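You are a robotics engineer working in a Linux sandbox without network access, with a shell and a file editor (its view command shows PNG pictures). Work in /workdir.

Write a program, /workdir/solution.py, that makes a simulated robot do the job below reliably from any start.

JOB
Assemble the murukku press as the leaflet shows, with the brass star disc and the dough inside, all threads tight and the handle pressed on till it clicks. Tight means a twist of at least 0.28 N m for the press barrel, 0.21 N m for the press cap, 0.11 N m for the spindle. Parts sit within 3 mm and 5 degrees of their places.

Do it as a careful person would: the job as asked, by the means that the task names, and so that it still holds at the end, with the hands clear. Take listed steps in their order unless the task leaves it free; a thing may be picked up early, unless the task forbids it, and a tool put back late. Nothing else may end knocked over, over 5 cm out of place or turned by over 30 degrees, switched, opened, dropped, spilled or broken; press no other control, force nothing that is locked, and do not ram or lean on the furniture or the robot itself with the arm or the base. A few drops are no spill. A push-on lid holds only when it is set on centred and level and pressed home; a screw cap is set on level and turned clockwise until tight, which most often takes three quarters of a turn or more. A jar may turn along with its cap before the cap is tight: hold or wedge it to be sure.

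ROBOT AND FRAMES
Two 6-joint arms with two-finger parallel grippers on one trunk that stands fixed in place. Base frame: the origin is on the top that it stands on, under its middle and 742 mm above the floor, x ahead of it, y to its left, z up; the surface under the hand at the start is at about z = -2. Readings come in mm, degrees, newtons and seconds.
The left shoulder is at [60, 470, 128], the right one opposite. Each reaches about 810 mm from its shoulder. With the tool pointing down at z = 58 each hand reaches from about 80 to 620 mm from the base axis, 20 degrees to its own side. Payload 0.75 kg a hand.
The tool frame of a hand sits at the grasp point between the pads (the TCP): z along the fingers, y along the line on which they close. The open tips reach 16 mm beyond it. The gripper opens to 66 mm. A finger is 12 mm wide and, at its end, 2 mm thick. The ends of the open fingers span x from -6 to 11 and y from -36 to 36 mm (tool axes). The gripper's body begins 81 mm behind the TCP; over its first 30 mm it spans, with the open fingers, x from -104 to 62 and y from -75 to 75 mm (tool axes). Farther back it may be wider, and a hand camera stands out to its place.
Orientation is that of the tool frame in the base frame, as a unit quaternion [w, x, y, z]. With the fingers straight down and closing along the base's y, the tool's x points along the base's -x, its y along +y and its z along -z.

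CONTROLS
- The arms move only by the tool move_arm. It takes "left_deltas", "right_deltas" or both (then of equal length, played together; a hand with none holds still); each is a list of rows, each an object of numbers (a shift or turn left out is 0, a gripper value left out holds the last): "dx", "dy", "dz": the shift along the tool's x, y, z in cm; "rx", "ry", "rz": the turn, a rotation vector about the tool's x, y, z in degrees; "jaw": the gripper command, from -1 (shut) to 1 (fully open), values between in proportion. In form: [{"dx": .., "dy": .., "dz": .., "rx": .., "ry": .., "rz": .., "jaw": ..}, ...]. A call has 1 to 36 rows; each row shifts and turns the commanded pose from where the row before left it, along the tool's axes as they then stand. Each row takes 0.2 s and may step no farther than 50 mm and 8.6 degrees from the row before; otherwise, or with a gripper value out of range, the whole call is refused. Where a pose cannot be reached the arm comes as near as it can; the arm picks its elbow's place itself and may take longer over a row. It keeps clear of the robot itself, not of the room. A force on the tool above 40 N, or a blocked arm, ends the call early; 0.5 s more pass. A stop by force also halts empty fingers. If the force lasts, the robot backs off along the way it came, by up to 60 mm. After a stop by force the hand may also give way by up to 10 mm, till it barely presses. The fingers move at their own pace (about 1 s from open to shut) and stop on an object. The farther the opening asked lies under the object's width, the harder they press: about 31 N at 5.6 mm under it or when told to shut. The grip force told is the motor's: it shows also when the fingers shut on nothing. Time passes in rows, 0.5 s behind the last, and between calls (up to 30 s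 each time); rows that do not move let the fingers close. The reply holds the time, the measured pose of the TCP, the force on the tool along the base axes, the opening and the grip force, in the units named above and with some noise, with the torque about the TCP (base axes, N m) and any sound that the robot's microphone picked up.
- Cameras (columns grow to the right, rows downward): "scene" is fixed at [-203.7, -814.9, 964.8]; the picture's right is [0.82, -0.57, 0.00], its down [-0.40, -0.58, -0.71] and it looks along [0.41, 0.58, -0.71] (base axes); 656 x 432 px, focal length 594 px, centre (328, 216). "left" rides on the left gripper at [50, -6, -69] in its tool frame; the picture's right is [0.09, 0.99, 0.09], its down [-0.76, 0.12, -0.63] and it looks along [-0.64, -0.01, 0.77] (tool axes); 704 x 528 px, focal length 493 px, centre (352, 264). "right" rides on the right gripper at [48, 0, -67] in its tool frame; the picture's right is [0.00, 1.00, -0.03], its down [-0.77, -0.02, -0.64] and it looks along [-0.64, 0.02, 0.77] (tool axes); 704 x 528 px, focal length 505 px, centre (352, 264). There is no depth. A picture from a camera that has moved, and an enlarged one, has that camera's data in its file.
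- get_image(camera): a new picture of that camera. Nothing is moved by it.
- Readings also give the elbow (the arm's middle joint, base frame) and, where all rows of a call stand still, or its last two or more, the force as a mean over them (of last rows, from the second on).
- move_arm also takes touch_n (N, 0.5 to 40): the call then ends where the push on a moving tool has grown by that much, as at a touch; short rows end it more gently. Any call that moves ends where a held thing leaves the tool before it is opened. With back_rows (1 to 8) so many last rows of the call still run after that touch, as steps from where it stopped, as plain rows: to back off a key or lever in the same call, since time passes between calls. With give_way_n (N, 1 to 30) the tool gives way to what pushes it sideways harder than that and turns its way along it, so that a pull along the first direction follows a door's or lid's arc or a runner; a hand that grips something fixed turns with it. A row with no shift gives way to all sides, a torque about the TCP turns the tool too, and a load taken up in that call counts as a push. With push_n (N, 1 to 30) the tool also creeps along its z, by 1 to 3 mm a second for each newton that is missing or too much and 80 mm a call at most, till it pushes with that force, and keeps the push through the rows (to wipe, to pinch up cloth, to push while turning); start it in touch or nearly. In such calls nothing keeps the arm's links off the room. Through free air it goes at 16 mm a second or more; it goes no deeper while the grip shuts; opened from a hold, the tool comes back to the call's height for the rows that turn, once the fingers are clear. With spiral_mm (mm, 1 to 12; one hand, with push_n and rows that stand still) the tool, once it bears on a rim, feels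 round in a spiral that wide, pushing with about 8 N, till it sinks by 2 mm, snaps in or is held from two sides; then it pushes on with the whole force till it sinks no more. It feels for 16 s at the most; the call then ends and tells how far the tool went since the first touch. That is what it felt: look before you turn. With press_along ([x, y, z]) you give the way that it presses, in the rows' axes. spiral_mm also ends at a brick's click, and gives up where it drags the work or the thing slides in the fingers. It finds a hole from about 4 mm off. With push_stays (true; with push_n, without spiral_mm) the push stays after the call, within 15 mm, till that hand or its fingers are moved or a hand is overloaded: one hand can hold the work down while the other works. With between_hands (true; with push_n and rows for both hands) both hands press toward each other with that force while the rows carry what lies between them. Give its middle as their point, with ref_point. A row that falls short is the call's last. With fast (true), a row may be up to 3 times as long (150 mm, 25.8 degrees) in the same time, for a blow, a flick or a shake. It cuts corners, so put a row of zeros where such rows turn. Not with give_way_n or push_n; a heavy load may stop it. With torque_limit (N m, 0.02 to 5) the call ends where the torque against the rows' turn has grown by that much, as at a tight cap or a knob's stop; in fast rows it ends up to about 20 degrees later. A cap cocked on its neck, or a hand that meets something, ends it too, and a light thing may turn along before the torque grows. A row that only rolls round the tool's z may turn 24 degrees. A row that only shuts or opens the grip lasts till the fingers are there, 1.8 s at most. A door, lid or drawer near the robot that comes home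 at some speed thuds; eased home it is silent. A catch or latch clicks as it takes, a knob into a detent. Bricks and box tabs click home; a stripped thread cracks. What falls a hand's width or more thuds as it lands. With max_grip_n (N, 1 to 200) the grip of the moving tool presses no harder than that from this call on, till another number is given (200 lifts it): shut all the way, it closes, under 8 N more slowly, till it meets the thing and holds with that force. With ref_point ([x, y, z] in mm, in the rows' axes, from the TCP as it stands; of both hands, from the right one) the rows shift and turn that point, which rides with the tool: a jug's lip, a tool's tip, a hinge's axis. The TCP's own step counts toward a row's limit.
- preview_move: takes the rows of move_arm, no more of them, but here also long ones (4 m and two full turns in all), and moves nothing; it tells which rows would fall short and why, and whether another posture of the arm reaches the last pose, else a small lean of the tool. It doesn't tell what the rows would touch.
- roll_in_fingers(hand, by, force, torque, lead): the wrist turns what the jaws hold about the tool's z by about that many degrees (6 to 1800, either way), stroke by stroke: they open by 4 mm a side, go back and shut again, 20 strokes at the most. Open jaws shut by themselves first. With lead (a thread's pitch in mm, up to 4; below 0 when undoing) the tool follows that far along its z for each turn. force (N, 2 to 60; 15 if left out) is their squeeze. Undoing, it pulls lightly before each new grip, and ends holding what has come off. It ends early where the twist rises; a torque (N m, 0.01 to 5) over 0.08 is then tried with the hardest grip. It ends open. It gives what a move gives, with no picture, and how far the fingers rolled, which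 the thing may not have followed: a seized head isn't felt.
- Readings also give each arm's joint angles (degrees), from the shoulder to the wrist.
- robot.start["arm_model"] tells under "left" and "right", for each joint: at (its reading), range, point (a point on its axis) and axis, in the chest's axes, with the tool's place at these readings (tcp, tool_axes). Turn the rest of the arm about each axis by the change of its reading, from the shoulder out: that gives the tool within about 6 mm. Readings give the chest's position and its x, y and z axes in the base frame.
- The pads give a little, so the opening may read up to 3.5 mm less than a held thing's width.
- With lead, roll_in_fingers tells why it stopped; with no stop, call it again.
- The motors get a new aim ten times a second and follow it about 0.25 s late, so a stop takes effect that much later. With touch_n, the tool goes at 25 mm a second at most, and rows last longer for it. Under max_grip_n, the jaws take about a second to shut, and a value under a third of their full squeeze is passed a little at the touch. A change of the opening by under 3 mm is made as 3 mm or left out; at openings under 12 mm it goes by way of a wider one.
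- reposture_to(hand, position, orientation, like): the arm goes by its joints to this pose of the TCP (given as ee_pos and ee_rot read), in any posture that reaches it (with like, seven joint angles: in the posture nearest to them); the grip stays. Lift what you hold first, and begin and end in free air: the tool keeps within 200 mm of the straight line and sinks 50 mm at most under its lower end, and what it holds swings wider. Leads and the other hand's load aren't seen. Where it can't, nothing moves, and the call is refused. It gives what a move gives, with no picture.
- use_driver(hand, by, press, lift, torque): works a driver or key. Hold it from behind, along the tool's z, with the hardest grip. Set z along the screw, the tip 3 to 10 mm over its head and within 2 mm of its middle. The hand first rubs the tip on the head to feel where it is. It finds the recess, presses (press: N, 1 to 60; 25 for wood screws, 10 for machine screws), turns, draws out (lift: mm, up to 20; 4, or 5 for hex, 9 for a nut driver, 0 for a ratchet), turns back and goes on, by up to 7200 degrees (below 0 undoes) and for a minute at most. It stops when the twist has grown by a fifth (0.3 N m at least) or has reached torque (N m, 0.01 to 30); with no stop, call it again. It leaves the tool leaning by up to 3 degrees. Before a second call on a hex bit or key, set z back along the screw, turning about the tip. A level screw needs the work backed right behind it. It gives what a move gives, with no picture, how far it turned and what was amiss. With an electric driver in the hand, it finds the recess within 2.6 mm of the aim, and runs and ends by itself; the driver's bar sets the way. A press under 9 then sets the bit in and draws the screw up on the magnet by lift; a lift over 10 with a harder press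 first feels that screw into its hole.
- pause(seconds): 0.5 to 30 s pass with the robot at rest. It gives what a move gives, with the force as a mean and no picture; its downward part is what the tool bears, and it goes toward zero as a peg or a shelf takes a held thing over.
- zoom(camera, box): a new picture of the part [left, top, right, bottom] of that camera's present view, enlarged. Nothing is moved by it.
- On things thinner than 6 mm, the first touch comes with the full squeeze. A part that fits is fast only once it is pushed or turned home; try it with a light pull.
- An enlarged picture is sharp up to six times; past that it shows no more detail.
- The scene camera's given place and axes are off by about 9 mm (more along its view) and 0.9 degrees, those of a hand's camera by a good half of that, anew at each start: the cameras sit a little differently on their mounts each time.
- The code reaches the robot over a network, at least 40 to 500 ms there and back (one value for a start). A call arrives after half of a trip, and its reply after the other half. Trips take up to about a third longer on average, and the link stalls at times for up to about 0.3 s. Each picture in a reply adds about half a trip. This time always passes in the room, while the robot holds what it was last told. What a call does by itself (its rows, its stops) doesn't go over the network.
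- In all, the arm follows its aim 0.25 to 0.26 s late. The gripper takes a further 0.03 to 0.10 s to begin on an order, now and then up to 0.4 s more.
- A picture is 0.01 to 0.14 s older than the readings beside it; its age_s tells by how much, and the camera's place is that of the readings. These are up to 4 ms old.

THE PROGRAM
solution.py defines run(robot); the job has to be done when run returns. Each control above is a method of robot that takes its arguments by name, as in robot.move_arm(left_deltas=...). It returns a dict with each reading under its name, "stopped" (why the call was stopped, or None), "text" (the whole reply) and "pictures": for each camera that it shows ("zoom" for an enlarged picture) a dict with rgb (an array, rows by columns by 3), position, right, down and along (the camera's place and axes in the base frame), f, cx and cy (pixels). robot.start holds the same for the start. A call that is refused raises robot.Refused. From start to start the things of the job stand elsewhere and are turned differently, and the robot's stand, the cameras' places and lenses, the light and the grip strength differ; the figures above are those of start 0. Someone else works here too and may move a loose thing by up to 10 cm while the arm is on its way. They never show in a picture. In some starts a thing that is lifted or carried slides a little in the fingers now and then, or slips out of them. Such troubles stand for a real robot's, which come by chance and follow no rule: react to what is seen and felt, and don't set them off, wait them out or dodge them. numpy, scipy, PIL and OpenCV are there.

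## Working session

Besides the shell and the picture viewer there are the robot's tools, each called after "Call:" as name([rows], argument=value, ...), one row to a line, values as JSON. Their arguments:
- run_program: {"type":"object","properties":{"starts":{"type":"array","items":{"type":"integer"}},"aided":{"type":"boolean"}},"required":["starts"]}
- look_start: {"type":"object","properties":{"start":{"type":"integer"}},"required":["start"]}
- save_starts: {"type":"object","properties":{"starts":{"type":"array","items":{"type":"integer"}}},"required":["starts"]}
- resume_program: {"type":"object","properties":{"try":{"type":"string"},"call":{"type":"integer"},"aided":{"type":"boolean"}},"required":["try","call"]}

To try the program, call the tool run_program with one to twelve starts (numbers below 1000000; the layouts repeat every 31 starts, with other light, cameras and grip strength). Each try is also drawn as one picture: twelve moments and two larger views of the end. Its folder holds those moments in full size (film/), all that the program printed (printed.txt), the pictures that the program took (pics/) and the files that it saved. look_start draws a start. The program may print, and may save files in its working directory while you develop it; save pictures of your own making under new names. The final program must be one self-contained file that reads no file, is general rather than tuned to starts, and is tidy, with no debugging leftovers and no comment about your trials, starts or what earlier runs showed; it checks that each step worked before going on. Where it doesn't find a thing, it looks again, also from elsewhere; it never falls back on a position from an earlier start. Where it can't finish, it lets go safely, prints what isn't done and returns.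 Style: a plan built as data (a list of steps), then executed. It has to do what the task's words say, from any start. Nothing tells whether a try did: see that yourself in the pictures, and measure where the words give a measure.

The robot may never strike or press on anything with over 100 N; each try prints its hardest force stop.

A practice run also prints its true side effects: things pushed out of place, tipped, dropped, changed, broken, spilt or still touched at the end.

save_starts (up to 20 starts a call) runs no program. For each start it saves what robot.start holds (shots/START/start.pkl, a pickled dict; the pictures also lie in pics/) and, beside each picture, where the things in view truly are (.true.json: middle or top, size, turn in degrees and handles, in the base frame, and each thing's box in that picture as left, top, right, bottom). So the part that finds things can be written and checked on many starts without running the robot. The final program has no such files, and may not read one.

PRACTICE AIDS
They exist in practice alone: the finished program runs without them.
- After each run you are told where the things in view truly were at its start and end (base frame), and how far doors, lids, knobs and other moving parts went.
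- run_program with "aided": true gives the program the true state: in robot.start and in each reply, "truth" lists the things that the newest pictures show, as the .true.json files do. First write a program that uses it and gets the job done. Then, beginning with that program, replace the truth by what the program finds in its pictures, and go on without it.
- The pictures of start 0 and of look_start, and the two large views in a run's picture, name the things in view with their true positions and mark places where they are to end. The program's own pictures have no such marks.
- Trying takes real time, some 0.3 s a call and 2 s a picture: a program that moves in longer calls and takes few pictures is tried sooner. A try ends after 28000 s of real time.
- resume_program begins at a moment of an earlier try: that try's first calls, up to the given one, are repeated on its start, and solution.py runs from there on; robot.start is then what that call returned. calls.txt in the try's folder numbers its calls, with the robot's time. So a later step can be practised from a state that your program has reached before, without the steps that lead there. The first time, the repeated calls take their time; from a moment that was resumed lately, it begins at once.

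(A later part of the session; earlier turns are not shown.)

View /workdir/tmp/m.png

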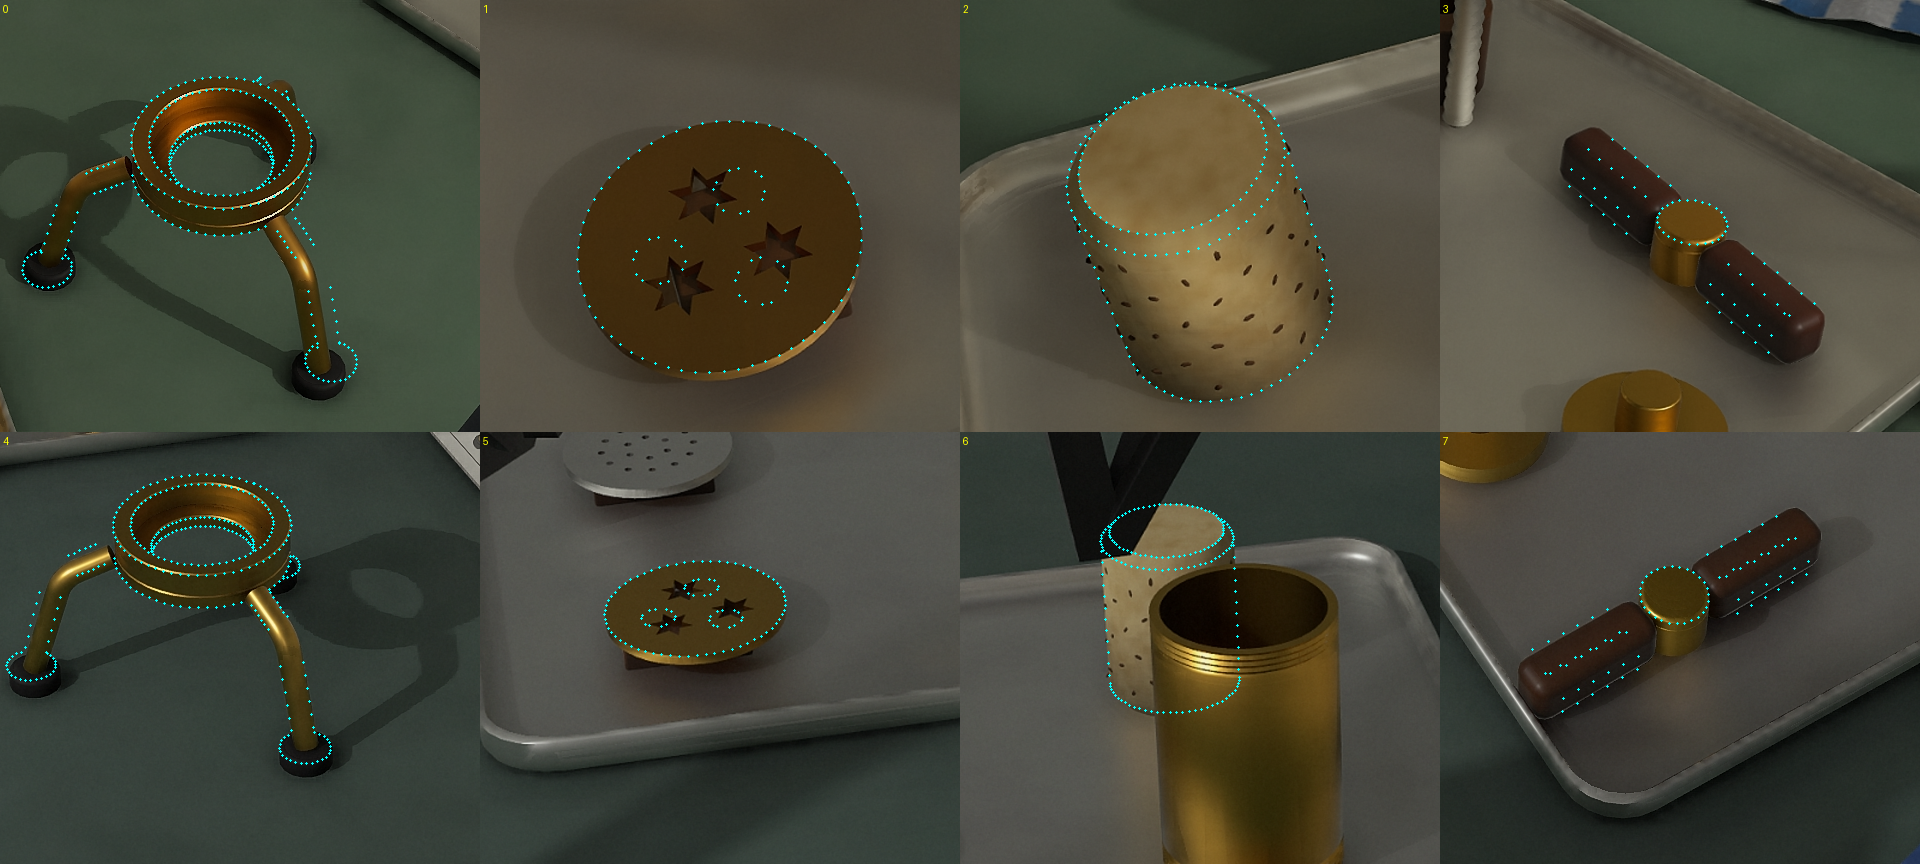

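```bash
cd /workdir && ls -la . src tools runs && wc -l src/*.py && cat src/a_head.py src/b_shapes.py
```

```text
.:
total 40
drwxr-xr-x  9 agent agent 4096 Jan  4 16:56 .
drwxr-xr-x 22 root  root  4096 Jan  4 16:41 ..
drwxr-xr-x  2 agent agent 4096 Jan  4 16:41 pics
drwxr-xr-x  9 agent agent 4096 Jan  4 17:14 runs
drwxr-xr-x 42 agent agent 4096 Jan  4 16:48 shots
-rw-r--r--  1 agent agent 3782 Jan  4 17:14 solution.py
drwxr-xr-x  2 agent agent 4096 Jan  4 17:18 src
drwxr-xr-x  3 agent agent 4096 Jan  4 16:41 start0
drwxr-xr-x  2 agent agent 4096 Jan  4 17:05 tmp
drwxr-xr-x  2 agent agent 4096 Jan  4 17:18 tools

runs:
total 36
drwxr-xr-x 9 agent agent 4096 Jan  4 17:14 .
drwxr-xr-x 9 agent agent 4096 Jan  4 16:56 ..
drwxr-xr-x 4 agent agent 4096 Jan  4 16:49 003_start2
drwxr-xr-x 4 agent agent 4096 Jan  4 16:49 003_start6
drwxr-xr-x 4 agent agent 4096 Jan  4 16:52 004_start2
drwxr-xr-x 4 agent agent 4096 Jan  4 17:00 005_start11
drwxr-xr-x 4 agent agent 4096 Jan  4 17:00 005_start2
drwxr-xr-x 4 agent agent 4096 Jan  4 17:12 006_start2
drwxr-xr-x 4 agent agent 4096 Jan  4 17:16 007_start2

src:
total 68
drwxr-xr-x 2 agent agent  4096 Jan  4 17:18 .
drwxr-xr-x 9 agent agent  4096 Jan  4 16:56 ..
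-rw-r--r-- 1 agent agent  2522 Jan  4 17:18 a_head.py
-rw-r--r-- 1 agent agent  8224 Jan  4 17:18 b_shapes.py
-rw-r--r-- 1 agent agent 11170 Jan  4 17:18 c_vision.py
-rw-r--r-- 1 agent agent 10692 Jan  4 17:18 d_arm.py
-rw-r--r-- 1 agent agent  6691 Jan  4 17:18 e_world.py
-rw-r--r-- 1 agent agent  1860 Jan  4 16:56 kin0.py
-rw-r--r-- 1 agent agent  4789 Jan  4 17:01 vis0.py

tools:
total 48
drwxr-xr-x 2 agent agent 4096 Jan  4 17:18 .
drwxr-xr-x 9 agent agent 4096 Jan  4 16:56 ..
-rw-r--r-- 1 agent agent 1608 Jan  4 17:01 ba0.py
-rw-r--r-- 1 agent agent 4909 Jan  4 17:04 ba1.py
-rw-r--r-- 1 agent agent  783 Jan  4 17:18 common.py
-rw-r--r-- 1 agent agent 2747 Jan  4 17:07 errm.py
-rw-r--r-- 1 agent agent 3466 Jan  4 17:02 fing.py
-rw-r--r-- 1 agent agent  591 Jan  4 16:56 geo.py
-rw-r--r-- 1 agent agent 1912 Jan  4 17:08 layouts.py
-rw-r--r-- 1 agent agent  323 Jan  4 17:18 lib.py
-rw-r--r-- 1 agent agent  845 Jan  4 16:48 montage.py
  106 src/a_head.py
  188 src/b_shapes.py
  230 src/c_vision.py
  223 src/d_arm.py
  143 src/e_world.py
   42 src/kin0.py
   90 src/vis0.py
 1022 total
"""Assemble the murukku press.

The hand cameras find the parts by fitting edge models to their pictures. The
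same fits calibrate the arms, whose readings are off by millimetres and degrees.
Lengths are in mm, angles in degrees, poses are 4 x 4 matrices in the base frame.
"""
from dataclasses import dataclass, field
from functools import cached_property
from itertools import product

import cv2
import numpy as np
from scipy.spatial.transform import Rotation


class Failure(Exception):
    """A step did not work."""


# ------------------------------------------------------------------ geometry

RAD = np.pi / 180
UP = np.array([0.0, 0.0, 1.0])


def pose(at=(0, 0, 0), turn=(0, 0, 0)):
    T = np.eye(4)
    T[:3, :3] = cv2.Rodrigues(np.asarray(turn, float) * RAD)[0]
    T[:3, 3] = at
    return T


def pose_from_axes(at, axes):
    u, _, v = np.linalg.svd(np.array(axes, float).T)
    T = pose(at)
    T[:3, :3] = u @ v
    return T


def inverse(T):
    return np.linalg.inv(T)


def apply(T, points):
    return np.asarray(points, float) @ T[:3, :3].T + T[:3, 3]


def nudged(T, step):
    """T shifted by step[:3] and turned about its own origin by step[3:]."""
    out = pose(turn=step[3:]) @ T
    out[:3, 3] = T[:3, 3] + step[:3]
    return out


def difference(A, B):
    """The step that nudges B onto A."""
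    turn = Rotation.from_matrix(A[:3, :3] @ B[:3, :3].T).as_rotvec(degrees=True)
    return np.r_[A[:3, 3] - B[:3, 3], turn]


def raised(T, height):
    return pose((0, 0, height)) @ T


def spun(degrees):
    return pose(turn=(0, 0, degrees))


def pointing_down(at, heading):
    """Tool pose with the fingers down and the camera looking along heading."""
    return pose(at, (0, 0, heading)) @ pose(turn=(0, 180, 0))


def bearing(vector):
    return np.arctan2(vector[1], vector[0]) / RAD


def toward(heading):
    return np.array([np.cos(heading * RAD), np.sin(heading * RAD), 0.0])


def wrapped(angle, period=360):
    return (angle + period / 2) % period - period / 2


def tilt_of(T):
    return np.arccos(np.clip(T[2, 2], -1, 1)) / RAD


def unit(v):
    return v / (np.linalg.norm(v, axis=-1, keepdims=True) + 1e-12)


def flat_distance(a, b):
    return float(np.hypot(a[0] - b[0], a[1] - b[1]))


def hinge_steps(axes, points, origin):
    """Columns: how one degree about each hinge nudges a frame at origin."""
    return np.r_[np.cross(axes, origin - points).T * RAD, np.transpose(axes)]


def slide_steps(axes):
    return np.r_[np.transpose(axes), np.zeros((3, len(axes)))]


# -------------------------------------------------------------------- shapes
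# A solid gives the edges that it shows to an eye, as (points, tangents), and
# tells which points it hides from that eye.

SKIN = 0.05


def segment(a, b, count):
    along = (np.arange(count)[:, None] + 0.8) / (count + 0.6)
    return a + along * (b - a), np.tile(unit(b - a), (count, 1))


class Tube:
    """Upright tube. shows: o/O outer rim below/above, i/I inner rim, s sides."""

    def __init__(self, inner, outer, bottom, top, shows, at=(0, 0, 0)):
        self.inner, self.outer, self.bottom, self.top = inner, outer, bottom, top
        self.shows, self.at = shows, np.array(at, float)

    def edges(self, eye):
        rims = {"o": (self.outer, self.bottom), "O": (self.outer, self.top),
                "i": (self.inner, self.bottom), "I": (self.inner, self.top)}
        for key, (radius, z) in rims.items():
            if key in self.shows:
                count = 64 if radius > 16 else 28
                angle = (np.arange(count) + 0.5) * 2 * np.pi / count
                out = np.c_[np.cos(angle), np.sin(angle), np.zeros(count)]
                yield self.at + radius * out + z * UP, np.cross(UP, out)
        if "s" in self.shows:
            half = np.arccos(min(1, self.outer / (flat_distance(eye, self.at) + 1e-9))) / RAD
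            count = 12 if self.top - self.bottom > 24 else 5
            for side in (half, -half):
                foot = self.at + self.outer * toward(bearing(eye - self.at) + side)
                yield segment(foot + self.bottom * UP, foot + self.top * UP, count)

    def hides(self, points, eye):
        start, ray = points - self.at, eye - points
        rise = np.where(abs(ray[:, 2]) < 1e-9, 1e-9, ray[:, 2])
        a = (self.bottom + SKIN - start[:, 2]) / rise
        b = (self.top - SKIN - start[:, 2]) / rise
        enter, leave = np.minimum(a, b).clip(0), np.maximum(a, b).clip(None, 1)
        start, ray = start[:, :2], ray[:, :2]
        nearest = np.clip(-(start * ray).sum(1) / ((ray ** 2).sum(1) + 1e-9), enter, leave)
        radius = [np.linalg.norm(start + t[:, None] * ray, axis=1) for t in (nearest, enter, leave)]
        return ((enter < leave) & (radius[0] < self.outer - SKIN)
                & (np.maximum(radius[1], radius[2]) > self.inner + SKIN))


class Prism:
    """Upright regular prism with a corner at the given bearing."""

    def __init__(self, sides, radius, bottom, top, corner):
        angles = corner + np.arange(sides) * 360 / sides
        self.corners = np.array([radius * toward(a) for a in angles])
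        self.bottom, self.top = bottom * UP, top * UP
        self.normals = np.array([toward(a + 180 / sides) for a in angles] + [UP, -UP])
        self.levels = np.r_[[radius * np.cos(np.pi / sides)] * sides, top, -bottom]

    def edges(self, eye):
        for a, b in zip(self.corners, np.roll(self.corners, 1, 0)):
            yield segment(a + self.top, b + self.top, 5)
            yield segment(a + self.bottom, b + self.bottom, 5)
            yield segment(a + self.bottom, a + self.top, 3)

    def hides(self, points, eye):
        rate = (eye - points) @ self.normals.T
        t = (self.levels - SKIN - points @ self.normals.T) / np.where(abs(rate) < 1e-9, 1e-9, rate)
        return np.where(rate < 0, t, 0).max(1).clip(0) < np.where(rate >= 0, t, 1).min(1).clip(None, 1)


class Rod:
    """Round bar between two points."""

    def __init__(self, a, b, radius):
        self.a, self.b, self.radius = np.array(a, float), np.array(b, float), radius

    def edges(self, eye):
        side = self.radius * unit(np.cross(self.b - self.a, eye - self.a))
        yield segment(self.a + side, self.b + side, 6)
        yield segment(self.a - side, self.b - side, 6)

    def hides(self, points, eye):
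        ray = unit(eye - points)[:, None]
        centres = np.linspace(self.a, self.b, 10)[None] - points[:, None]
        ahead = (centres * ray).sum(2, keepdims=True).clip(0)
        return np.linalg.norm(centres - ahead * ray, axis=2).min(1) < self.radius - 0.2


class Star:
    """Outline of a six-pointed opening."""

    def __init__(self, centre, outer, inner, point):
        self.corners = np.array([centre + (inner if k % 2 else outer) * toward(point + 30 * k)
                                 for k in range(12)])

    def edges(self, eye):
        following = np.roll(self.corners, 1, 0)
        yield (self.corners + following) / 2, unit(following - self.corners)

    def hides(self, points, eye):
        return np.zeros(len(points), bool)


@dataclass(eq=False)
class Part:
    """A thing at scale 1, with its origin under its middle."""
    name: str
    round_solids: list
    other_solids: list
    period: float       # it looks the same after this turn; 0 if it is round
    radius: float
    height: float
    rest: float         # height above the table at which it is laid out
    colour: str
    patch: tuple        # radius and height of a circle on it that has this colour

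    def outline(self, eye, only_round=False):
        solids = self.round_solids + ([] if only_round else self.other_solids)
        edges = [edge for solid in solids for edge in solid.edges(eye)]
        points, tangents = (np.concatenate(column) for column in zip(*edges))
        seen = ~self.hides(points, eye)
        seen &= abs((unit(eye - points) * tangents).sum(1)) < 0.985
        return points[seen], tangents[seen]

    def hides(self, points, eye):
        return np.any([s.hides(points, eye) for s in self.round_solids + self.other_solids], axis=0)


LEGS = (90, 210, 330)
FOOT_CIRCLE, FOOT_RADIUS = 73.0, 10.3

TRIPOD = Part(
    "tripod",
    [Tube(28.9, 36.0, 65.0, 76.4, "OI"), Tube(21.0, 36.0, 60.7, 65.0, "oiI")],
    [solid for leg in LEGS for solid in (
        Tube(0, FOOT_RADIUS, 0, 8.5, "O", FOOT_CIRCLE * toward(leg)),
        Rod(40 * toward(leg) + 64.5 * UP, 55 * toward(leg) + 58 * UP, 4.5),
        Rod(62 * toward(leg) + 49 * UP, 72 * toward(leg) + 12 * UP, 4.5))],
    120, 36.0, 76.6, 0.0, "brass", (32.5, 76.5))
DISC = Part(
    "star disc", [Tube(0, 27.5, 0, 2.8, "O")],
    [Star(12 * toward(a) + 2.8 * UP, 7.0, 3.5, 0) for a in (90, 210, 330)],
    120, 27.5, 2.8, 12.3, "brass", (23.0, 2.8))
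BARREL = Part(
    "barrel", [Tube(24.8, 27.9, 0, 85.3, "oOI"), Tube(24.8, 27.5, 10, 75, "s")], [],
    0, 28.0, 85.3, 4.0, "brass", (26.3, 85.3))
DOUGH = Part(
    "dough", [Tube(0, 21.5, 3, 55, "oOs"), Tube(0, 18.5, 55, 58, "O")], [],
    0, 21.5, 58.0, 4.0, "dough", (12.0, 58.0))
PISTON = Part(
    "piston", [Tube(0, 24.2, 0.5, 8.0, "oO"), Tube(0, 8.9, 8.0, 23.0, "oOs")], [],
    0, 24.2, 24.0, 4.0, "brass", (17.0, 8.0))
CAP = Part(
    "cap", [Tube(0, 31.6, 0, 10.8, "oO"), Tube(5.25, 13.0, 10.8, 26.7, "I")],
    [Prism(6, 16.1, 10.8, 26.7, 30)],
    60, 32.0, 26.7, 4.0, "brass", (24.0, 10.8))
SPINDLE = Part(
    "spindle", [Tube(0, 4.85, 35, 69.6, "s"), Tube(0, 11.8, 69.6, 85.6, "oOs"),
                Tube(0, 3.8, 85.6, 95, "s")], [],
    0, 12.0, 98.0, 4.0, "steel", (8.0, 85.6))
HANDLE = Part(
    "handle", [Tube(0, 10.7, 0, 16.5, "O")],
    [Rod((15 * end, 5 * side, z), (52 * end, 5 * side, z), 4.0)
     for end in (1, -1) for side in (1, -1) for z in (4.5, 11.5)],
    180, 56.0, 18.0, 4.0, "brass", (6.0, 17.5))
PARTS = (TRIPOD, DISC, BARREL, DOUGH, PISTON, CAP, SPINDLE, HANDLE)

FINGERTIP = np.array([3.2, 0.0, 16.0])      # middle of the fingers' ends, tool frame
FULL_OPENING = 66.0


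def finger_section(opening, side, back):
    """Corners of a finger's cross-section so far behind its end, in the tool frame."""
    far, near = -5.0 - 0.361 * back, 5.05 + 0.196 * back
    inner, outer = -0.09 + 0.101 * back, 1.51 + 0.453 * back
    return FINGERTIP + [[x, side * (opening / 2 + y), -back]
                        for x, y in ((far, inner), (near, inner), (near, outer), (far, outer))]


def finger_outline(opening):
    edges = []
    for side in (1, -1):
        end, root = finger_section(opening, side, 0), finger_section(opening, side, 36)
        edges += [segment(end[0], end[1], 10), segment(end[1], end[2], 2),
                  segment(end[0], root[0], 14), segment(end[2], root[2], 14)]
    return tuple(np.concatenate(column) for column in zip(*edges))
```

```bash
cd /workdir && cat src/c_vision.py src/d_arm.py
```

```text
# -------------------------------------------------------------------- vision

OPPONENT = np.array([[1 / 3, 1 / 3, 1 / 3], [0.8, 0, -0.8], [-0.4, 0.8, -0.4]], np.float32)
COLOURS = {                      # ranges of hue (degrees) and saturation
    "brass": ((15, 62), (0.42, 1.0)),
    "dough": ((12, 70), (0.15, 0.66)),
    "steel": ((0, 360), (0.0, 0.28)),
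}


def sample(image, uv, border=cv2.BORDER_CONSTANT, method=cv2.INTER_LINEAR):
    uv = uv.astype(np.float32)
    return cv2.remap(image, uv[..., 0], uv[..., 1], method, borderMode=border)


class Picture:
    """A camera picture with the best present estimate of the camera's pose."""

    def __init__(self, data):
        self.rgb = np.ascontiguousarray(data["rgb"], np.uint8)
        self.f = float(data["f"])
        self.centre = np.array([data["cx"], data["cy"]], float) - 0.5
        self.camera = pose_from_axes(data["position"], [data["right"], data["down"], data["along"]])
        self.blocked = np.zeros(self.rgb.shape[:2], np.uint8)
        self._edge_maps = {}

    @cached_property
    def channels(self):
        return cv2.GaussianBlur(self.rgb.astype(np.float32), (0, 0), 0.8) @ OPPONENT.T

    @cached_property
    def hsv(self):
        return cv2.cvtColor(cv2.blur(self.rgb, (3, 3)).astype(np.float32) / 255, cv2.COLOR_RGB2HSV)

    @cached_property
    def noise(self):
        step = self.channels[::3, 2::3][:, :200] - self.channels[::3, :-2:3][:, :200]
        return max(0.4, float(np.median(np.linalg.norm(step, axis=2))) / 2)

    def shed(self):
        """Free the memory of what was derived from the pixels."""
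        self._edge_maps = {}
        for name in ("channels", "hsv"):
            vars(self).pop(name, None)

    @property
    def eye(self):
        return self.camera[:3, 3]

    def project(self, points):
        local = (points - self.eye) @ self.camera[:3, :3]
        return self.centre + self.f * local[..., :2] / np.maximum(local[..., 2:], 1)

    def project_edges(self, points, tangents):
        uv = self.project(points)
        along = unit(self.project(points + 0.1 * tangents) - uv)
        return uv, np.c_[along[:, 1], -along[:, 0]]

    def pixels_per_mm(self, point):
        return self.f / max(20.0, (point - self.eye) @ self.camera[:3, 2])

    def edge_gradient(self, points, normals):
        """Pixels that each edge moves along its normal per mm that its point moves."""
        local = (points - self.eye) @ self.camera[:3, :3]
        rate = np.c_[normals, -(normals * local[:, :2]).sum(1) / local[:, 2]]
        return self.f / local[:, 2:] * rate @ self.camera[:3, :3].T

    def shows(self, uv):
        rows, columns = self.blocked.shape
        ok = np.all((uv > 4) & (uv < (columns - 5, rows - 5)), axis=-1)
        ok[ok] = self.blocked[uv[ok][:, 1].astype(int), uv[ok][:, 0].astype(int)] == 0
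        return ok

    def block(self, points):
        """Ignore the pixels behind the convex hull of these points."""
        hull = cv2.convexHull(self.project(points).clip(-20000, 20000).astype(np.int32))
        cv2.fillConvexPoly(self.blocked, hull, 1)
        cv2.polylines(self.blocked, [hull], True, 1, int(self.f / 50))

    def agreement(self, uv, normals, blur):
        """How well edges with these normals fit the picture at uv, from -1 to 1."""
        if blur not in self._edge_maps:
            gx = cv2.Sobel(self.channels, cv2.CV_32F, 1, 0) / 8
            gy = cv2.Sobel(self.channels, cv2.CV_32F, 0, 1) / 8
            weight = (self.blocked == 0) / ((gx * gx + gy * gy).sum(2) + (5 * self.noise) ** 2)
            doubled = np.dstack([(gx * gx - gy * gy).sum(2) * weight, 2 * (gx * gy).sum(2) * weight])
            self._edge_maps[blur] = cv2.GaussianBlur(doubled.astype(np.float32), (0, 0), blur)
        x, y = normals.T
        found = sample(self._edge_maps[blur], uv)
        return found[..., 0] * (x * x - y * y) + found[..., 1] * 2 * x * y

    def nearest_edges(self, uv, normals, reach):
        """Offset along each normal to the likeliest edge, and whether there is one."""
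        steps = np.arange(-reach - 1, reach + 1.01, 0.5)
        across = uv[:, None] + steps[None, :, None] * normals[:, None]
        along = np.c_[-normals[:, 1], normals[:, 0]][:, None]
        strips = [sample(self.channels, across + shift * along, cv2.BORDER_REPLICATE, cv2.INTER_CUBIC)
                  for shift in (-1.5, 0, 1.5)]
        profile = sum(strips) / 3
        slope = np.linalg.norm(profile[:, 2:] - profile[:, :-2], axis=2)
        sideways = np.linalg.norm(strips[2] - strips[0], axis=2)[:, 2:-2] / 3
        before, here, after = slope[:, :-2], slope[:, 1:-1], slope[:, 2:]
        peak = (here >= before) & (here > after) & (here > 2.5 * self.noise) & (here > 1.8 * sideways)
        merit = peak * np.sqrt(here) * np.exp(-0.5 * (steps[2:-2] / (0.7 * reach)) ** 2)
        best = np.arange(len(uv)), merit.argmax(1)
        bend = np.minimum(before[best] - 2 * here[best] + after[best], -1e-6)
        found = merit[best] > 0
        offset = steps[2:-2][best[1]] + 0.25 * (before[best] - after[best]) / bend
        return np.where(found, offset, 0.0), found

    def has_colour(self, uv, colour):
        hue, saturation, value = np.moveaxis(sample(self.hsv, uv, method=cv2.INTER_NEAREST), -1, 0)
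        hues, saturations = COLOURS[colour]
        return ((hue >= hues[0]) & (hue <= hues[1]) & (value > 0.1)
                & (saturation >= saturations[0]) & (saturation <= saturations[1]))


@dataclass(eq=False)
class Sighting:
    """An outline fitted to a picture."""
    picture: Picture
    pose: np.ndarray
    points: np.ndarray      # on the model, at scale 1
    uv: np.ndarray
    normals: np.ndarray
    weights: np.ndarray
    quality: float          # share of the edges in view that were found
    in_view: float          # share of the outline that is in view


def fit_outline(picture, outline, guess, scale, spread, reaches, hidden=None):
    """Fit a pose to the picture's edges; spread is how far it may be from guess."""
    T = guess
    prior = 1 / np.square(spread)
    for reach in reaches:
        points, tangents = outline(apply(inverse(T), picture.eye) / scale)
        placed = apply(T, scale * points)
        uv, normals = picture.project_edges(placed, tangents @ T[:3, :3].T)
        seen = picture.shows(uv)
        if hidden:
            seen &= ~hidden(placed)
        if seen.sum() < 16:
            return None
        points, uv, normals = points[seen], uv[seen], normals[seen]
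        offset, found = picture.nearest_edges(uv, normals, reach)
        uv = uv + offset[:, None] * normals
        slack = max(0.5, reach / 4)
        for _ in range(3):
            placed = apply(T, scale * points)
            miss = ((uv - picture.project(placed)) * normals).sum(1)
            weights = found / (1 + (miss / slack) ** 2) / (2 * slack) ** 2
            rate = picture.edge_gradient(placed, normals)
            jacobian = np.c_[rate, np.cross(placed - T[:3, 3], rate) * RAD]
            T = nudged(T, np.linalg.solve(jacobian.T @ (jacobian * weights[:, None]) + np.diag(prior),
                                          jacobian.T @ (weights * miss) + prior * difference(guess, T)))
    quality = float(np.mean(found & (abs(miss) < 2 * slack)))
    return Sighting(picture, T, points, uv, normals, weights, quality, float(seen.mean()))


def fit_part(picture, part, guess, scale, spread, hidden=None):
    """Fit a part that lies within a few mm of guess, at any turn about its axis."""
    density = picture.pixels_per_mm(apply(guess, scale * part.height * UP))
    fine = max(2.0, 0.7 * density)
    reaches = [max(fine, mm * density) for mm in (4, 3, 2, 1.2, 0, 0)]
    if part.period:
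        rough = fit_outline(picture, lambda eye: part.outline(eye, True), guess, scale, spread,
                            reaches[:4], hidden)
        if rough is None:
            return None

        def merit(T):
            points, tangents = part.outline(apply(inverse(T), picture.eye) / scale)
            uv, normals = picture.project_edges(apply(T, scale * points), tangents @ T[:3, :3].T)
            return picture.agreement(uv[None], normals, 1.5).mean()

        guess = max((rough.pose @ spun(a) for a in np.arange(-part.period / 2, part.period / 2, 3)), key=merit)
        reaches = reaches[1:]
    return fit_outline(picture, part.outline, guess, scale, spread, reaches, hidden)


def likely_places(picture, part, guess, scale, radius, count, hidden=None):
    """Level shifts of guess, within radius, at which the picture resembles the part."""
    tile = min(radius, 30.0)
    tiles = np.arange(-np.ceil((radius - tile) / 60), np.ceil((radius - tile) / 60) + 1) * 60
    patch = scale * np.array([part.patch[0] * toward(a) + part.patch[1] * UP for a in range(0, 360, 30)])
    places = []
    for x, y in product(tiles, tiles):
        T = pose((x, y, 0)) @ guess
        top = apply(T, scale * part.height * UP)
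        density = picture.pixels_per_mm(top)
        margin = (tile + (part.radius if count == 1 else 0)) * density
        uv = picture.project(top)
        if np.any(uv < -margin) or np.any(uv > np.array(picture.blocked.shape[::-1]) + margin):
            continue
        blur = 1.5 if density < 2.5 else 3.0
        steps = np.arange(-tile, tile + 0.01, max(0.6, 1.4 * blur / density))
        shifts = np.stack(np.meshgrid(steps, steps, [0.0]), -1).reshape(-1, 1, 3)
        uv = picture.project(apply(T, patch) + shifts)
        in_view = picture.shows(uv)
        coloured = (picture.has_colour(uv, part.colour) & in_view).sum(1)
        shifts = shifts[coloured >= np.maximum(3, 0.7 * in_view.sum(1))]
        if not len(shifts):
            continue
        points, tangents = part.outline(apply(inverse(T), picture.eye) / scale, True)
        points, tangents = apply(T, scale * points), tangents @ T[:3, :3].T
        normals = picture.project_edges(points, tangents)[1]
        merit = picture.agreement(picture.project(points + shifts), normals, blur)
        merit = (merit * ~hidden(points) if hidden else merit).mean(1)
        places.append((merit.max(), pose(shifts[merit.argmax(), 0]) @ T))
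    chosen = []
    for _, T in sorted(places, key=lambda place: -place[0]):
        if len(chosen) < count and all(flat_distance(T[:3, 3], other[:3, 3]) > 8 for other in chosen):
            chosen.append(T)
    return chosen


def fit_camera_mount(picture, told_mount, opening):
    """The camera's pose in the tool frame, from where it sees the fingers."""
    picture.camera = told_mount
    points, tangents = finger_outline(opening)
    normals = picture.project_edges(points, tangents)[1]
    sideways = np.arange(-14, 14.1, 1.0)
    shifts = np.stack(np.meshgrid(sideways, sideways, np.arange(-24, 24.1, 2.0)), -1).reshape(-1, 1, 3)
    shifts = shifts @ told_mount[:3, :3].T
    merit = picture.agreement(picture.project(points + shifts), normals, 3.0).sum(1)
    fit = fit_outline(picture, lambda eye: (points, tangents), pose(shifts[merit.argmax(), 0]), 1.0,
                      (10, 10, 10, 0.5, 0.5, 0.5), (12, 6, 3, 2, 2))
    return (inverse(fit.pose) @ told_mount, fit.quality) if fit else (told_mount, 0.0)


# ---------------------------------------------------------------------- arms

JOINTS = [0, 1, 3, 4, 5, 6]                                     # the readings that are real joints
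FRICTION_LAG = np.array([0.06, 0.8, 0.42, 0.15, 0.28, 0.15])    # how far each joint trails its aim
# Expected size of an arm's errors: joint offsets, base shift and tilt, camera shift and turn.
ERROR_SPREAD = np.array([1.5, 0.5, 0.6, 3, 3, 3, 5, 5, 2, 0.25, 0.25, 0.3, 0.2, 0.3, 0.2, 0.2, 0.2])


class Arm:
    """One arm: its calibrated kinematics, and moves that make up for its soft joints."""

    def __init__(self, robot, side):
        self.robot, self.side = robot, side
        model = robot.start["arm_model"][side]
        chest = np.array(robot.start["chest position"], float)
        self.home = np.array(model["at"], float)[JOINTS]
        self.limits = np.array(model["range"], float)[JOINTS]
        self.hinges = np.array(model["point"], float)[JOINTS] + chest
        self.axes = unit(np.array(model["axis"], float)[JOINTS])
        self.home_pose = pose_from_axes(model["tcp"] + chest, model["tool_axes"])
        self.shoulder = self.hinges[1]
        self.errors = np.zeros(len(ERROR_SPREAD))
        self.mount = inverse(self.home_pose) @ Picture(robot.start["pictures"][side]).camera
        self.aim = self.home.copy()     # the joint angles last commanded
        self.sag = np.zeros(6)          # how far each joint rests beside its aim
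        self.drive = np.zeros(6)        # the way that each joint was last driven
        self.take_readings(robot.start)

    # kinematics

    def chain(self, q):
        """Tool pose, hinge axes and hinge points at the joint angles q."""
        T, axes, hinges = np.eye(4), [], []
        for axis, hinge, angle in zip(self.axes, self.hinges, q - self.home):
            axes.append(T[:3, :3] @ axis)
            hinges.append(apply(T, hinge))
            turn = pose(turn=axis * angle)
            turn[:3, 3] = hinge - turn[:3, :3] @ hinge
            T = T @ turn
        return T @ self.home_pose, np.array(axes), np.array(hinges)

    def true_chain(self, q):
        """The same for readings q, corrected by the calibration."""
        foot = self.hinges[0]
        base = pose(foot + self.errors[6:9], (*self.errors[9:11], 0)) @ pose(-foot)
        T, axes, hinges = self.chain(q + self.errors[:6])
        return base @ T, axes @ base[:3, :3].T, apply(base, hinges)

    @property
    def tool(self):
        return self.true_chain(self.q)[0]

    @property
    def camera_mount(self):
        return pose(FINGERTIP + self.errors[11:14], self.errors[14:17]) @ pose(-FINGERTIP) @ self.mount

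    def camera_at(self, q):
        """The camera's pose, and how it is nudged by each of the arm's errors."""
        tool, axes, hinges = self.true_chain(q)
        camera = tool @ self.camera_mount
        eye, tool_axes = camera[:3, 3], tool[:3, :3].T
        return camera, np.hstack([
            hinge_steps(axes, hinges, eye), slide_steps(np.eye(3)), hinge_steps(np.eye(3)[:2], hinges[0], eye),
            slide_steps(tool_axes), hinge_steps(tool_axes, apply(tool, FINGERTIP), eye)])

    def joints_for(self, target, q=None):
        """Readings at which the tool truly is at target; None if it is out of reach."""
        if q is None:
            out = self.outward(target[:3, 3])
            roll = wrapped(out - bearing(-target[:3, 0]))
            q = np.array([out * self.axes[0][2], 15, 80, 0, 85, roll * np.sign(self.axes[5] @ self.home_pose[:3, 2])])
        for _ in range(25):
            T, axes, hinges = self.true_chain(q)
            miss = difference(target, T)
            if abs(miss).max() < 1e-3:
                inside = np.all(q > self.limits[:, 0] + (2, 2, 12, 2, 2, 2)) and np.all(q < self.limits[:, 1] - 1.5)
                return q if inside else None
            step = np.linalg.lstsq(hinge_steps(axes, hinges, T[:3, 3]), miss, rcond=None)[0]
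            q = q + step * min(1, 20 / abs(step).max())
        return None

    def reaches(self, *targets):
        return all(self.joints_for(target) is not None for target in targets)

    def outward(self, point):
        """The heading at which the wrist is unrolled above this point."""
        return bearing(point - self.shoulder)

    # readings

    def take_readings(self, reply):
        self.reply = reply
        w, x, y, z = self.reading("ee_rot")
        told = pose(self.reading("ee_pos"), Rotation.from_quat([x, y, z, w]).as_rotvec(degrees=True))
        q = self.reading("joint angles")[JOINTS]
        T, axes, hinges = self.chain(q)
        trust = np.array([0.5, 0.5, 0.5, 0.8, 0.8, 0.8])
        rows = np.r_[hinge_steps(axes, hinges, T[:3, 3]) * trust[:, None], np.eye(6)]
        self.q = q + np.linalg.lstsq(rows, np.r_[difference(told, T) * trust, np.zeros(6)], rcond=None)[0]
        self.opening = float(self.reading("opening"))
        return reply

    def reading(self, name):
        return np.array(self.reply[f"{self.side}_{name}"], float)

    # moves

    def send(self, rows, **options):
        return self.take_readings(self.robot.move_arm(**{f"{self.side}_deltas": rows}, **options))

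    def follow(self, path, **options):
        """Drive the joints along path, each aim leading its joint by the friction lag."""
        aims, last = [], self.q
        for q in path:
            self.drive = np.clip(self.drive + (q - last) / 0.04, -1, 1)
            aims.append(q - self.sag + self.drive * FRICTION_LAG)
            last = q
        reply = self.command(aims, **options)
        if not reply["stopped"]:
            self.sag += 0.7 * np.clip(self.q - path[-1], -3, 3)
        return reply

    def command(self, aims, **options):
        rows, T = [], self.chain(self.aim)[0]
        for aim in aims:
            step = difference(self.chain(aim)[0], T)
            count = int(max(np.linalg.norm(step[:3]) / 48, np.linalg.norm(step[3:]) / 8.4)) + 1
            for _ in range(count):
                local = np.r_[step[:3] @ T[:3, :3] / 10, step[3:] @ T[:3, :3]] / count
                rows.append(dict(zip(("dx", "dy", "dz", "rx", "ry", "rz"), map(float, local))))
                T = nudged(T, step / count)
        self.aim = aims[-1]
        for first in range(0, len(rows), 36):
            if self.send(rows[first:first + 36], **options)["stopped"]:
                self.rebase()
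                break
        return self.reply

    def rebase(self):
        """Take the command to be where the arm is, after a call that changed it."""
        self.aim = self.q.copy()

    def line_to(self, target, pace=30.0, turn_pace=7.0):
        """Joint path of a straight move, at pace mm a row; None if it leaves the reach."""
        start = self.tool
        goal = self.joints_for(target)
        if goal is None:
            return None
        roll = (goal[5] - self.q[5]) * np.sign(self.axes[5] @ self.home_pose[:3, 2])
        step = difference(target @ spun(-roll), start)
        count = int(max(np.linalg.norm(step[:3]) / pace,
                        np.linalg.norm(step[3:] + roll * start[:3, 2]) / turn_pace)) + 1
        shares = np.cumsum(np.r_[0.4, np.ones(count - 1), 0.4, 0.2])
        path = [self.q]
        for share in shares / shares[-1]:
            path.append(self.joints_for(nudged(start, share * step) @ spun(share * roll), path[-1]))
            if path[-1] is None:
                return None
        return path[1:]

    def move(self, target, pace=30.0, turn_pace=7.0):
        path = self.line_to(target, pace, turn_pace)
        if path is None:
            raise Failure(f"the {self.side} hand cannot reach {np.round(target[:3, 3])}")
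        if self.follow(path)["stopped"]:
            raise Failure(f"the {self.side} arm was {self.reply['stopped']}")

    def settle(self, target, point=FINGERTIP, within=(0.5, 1.0, 0.7), tries=25):
        """Bring a point of the tool to its place, within (sideways mm, height mm, degrees)."""
        target = target @ pose(point)
        for attempt in range(tries):
            T, axes, hinges = self.true_chain(self.q)
            T = T @ pose(point)
            miss = difference(target, T)
            sizes = np.array([np.hypot(*miss[:2]), abs(miss[2]), np.hypot(*miss[3:5])])
            if np.all(sizes < np.array(within) * max(1, attempt / 10)):
                return True
            care = 1 / np.array([within[0], within[0], within[1], within[2], within[2], 2.0])
            rates = hinge_steps(axes, hinges, T[:3, 3]) * care[:, None]
            step = self.fewest_joints_step(rates, miss * care)
            before, moving = self.q, step != 0
            self.drive = np.where(moving, np.sign(step), 0.5 * self.drive)
            aim = before + step - self.sag + self.drive * FRICTION_LAG
            if self.command([(self.aim + aim) / 2, aim])["stopped"]:
                raise Failure(f"the {self.side} arm was {self.reply['stopped']}")
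            short = before + step - self.q
            stuck = moving & (abs(self.q - before) < 0.05)
            self.sag -= np.where(stuck, np.sign(step) * np.maximum(abs(step), 0.3 * FRICTION_LAG), 0.6 * short * moving)
        return False

    @staticmethod
    def fewest_joints_step(rates, miss):
        """A joint step that cancels miss; joints move in jerks, so it spares those it can."""
        jerk = np.square(rates * np.array([0.08, 0.15, 0.12, 0.15, 0.1, 0.15])).sum(0)
        best = np.inf, None
        for used in product((False, True), repeat=6):
            used = np.array(used)
            if used.any():
                step = np.zeros(6)
                step[used] = np.linalg.lstsq(rates[:, used], miss, rcond=None)[0]
                cost = np.square(rates @ step - miss).sum() + 0.3 * jerk[used].sum()
                best = min(best, (cost, step), key=lambda option: option[0])
        return best[1]

    def set_opening(self, opening, **options):
        jaw = float(np.clip(2 * opening / FULL_OPENING - 1, -1, 1))
        return self.send([{"jaw": jaw}, {"jaw": jaw}], **options)

    def look(self):
        """A new picture from the hand's camera, with the fingers masked out."""
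        picture = Picture(self.robot.get_image(camera=self.side)["pictures"][self.side])
        return self.adopt(picture)

    def adopt(self, picture):
        picture.arm, picture.q, picture.slack = self, self.q.copy(), np.zeros(6)
        picture.camera = self.camera_at(self.q)[0]
        fingers = picture.camera @ inverse(self.mount)
        for side in (1, -1):
            picture.block(apply(fingers, np.r_[finger_section(self.opening, side, 0),
                                               finger_section(self.opening, side, 60)]))
        return picture
```

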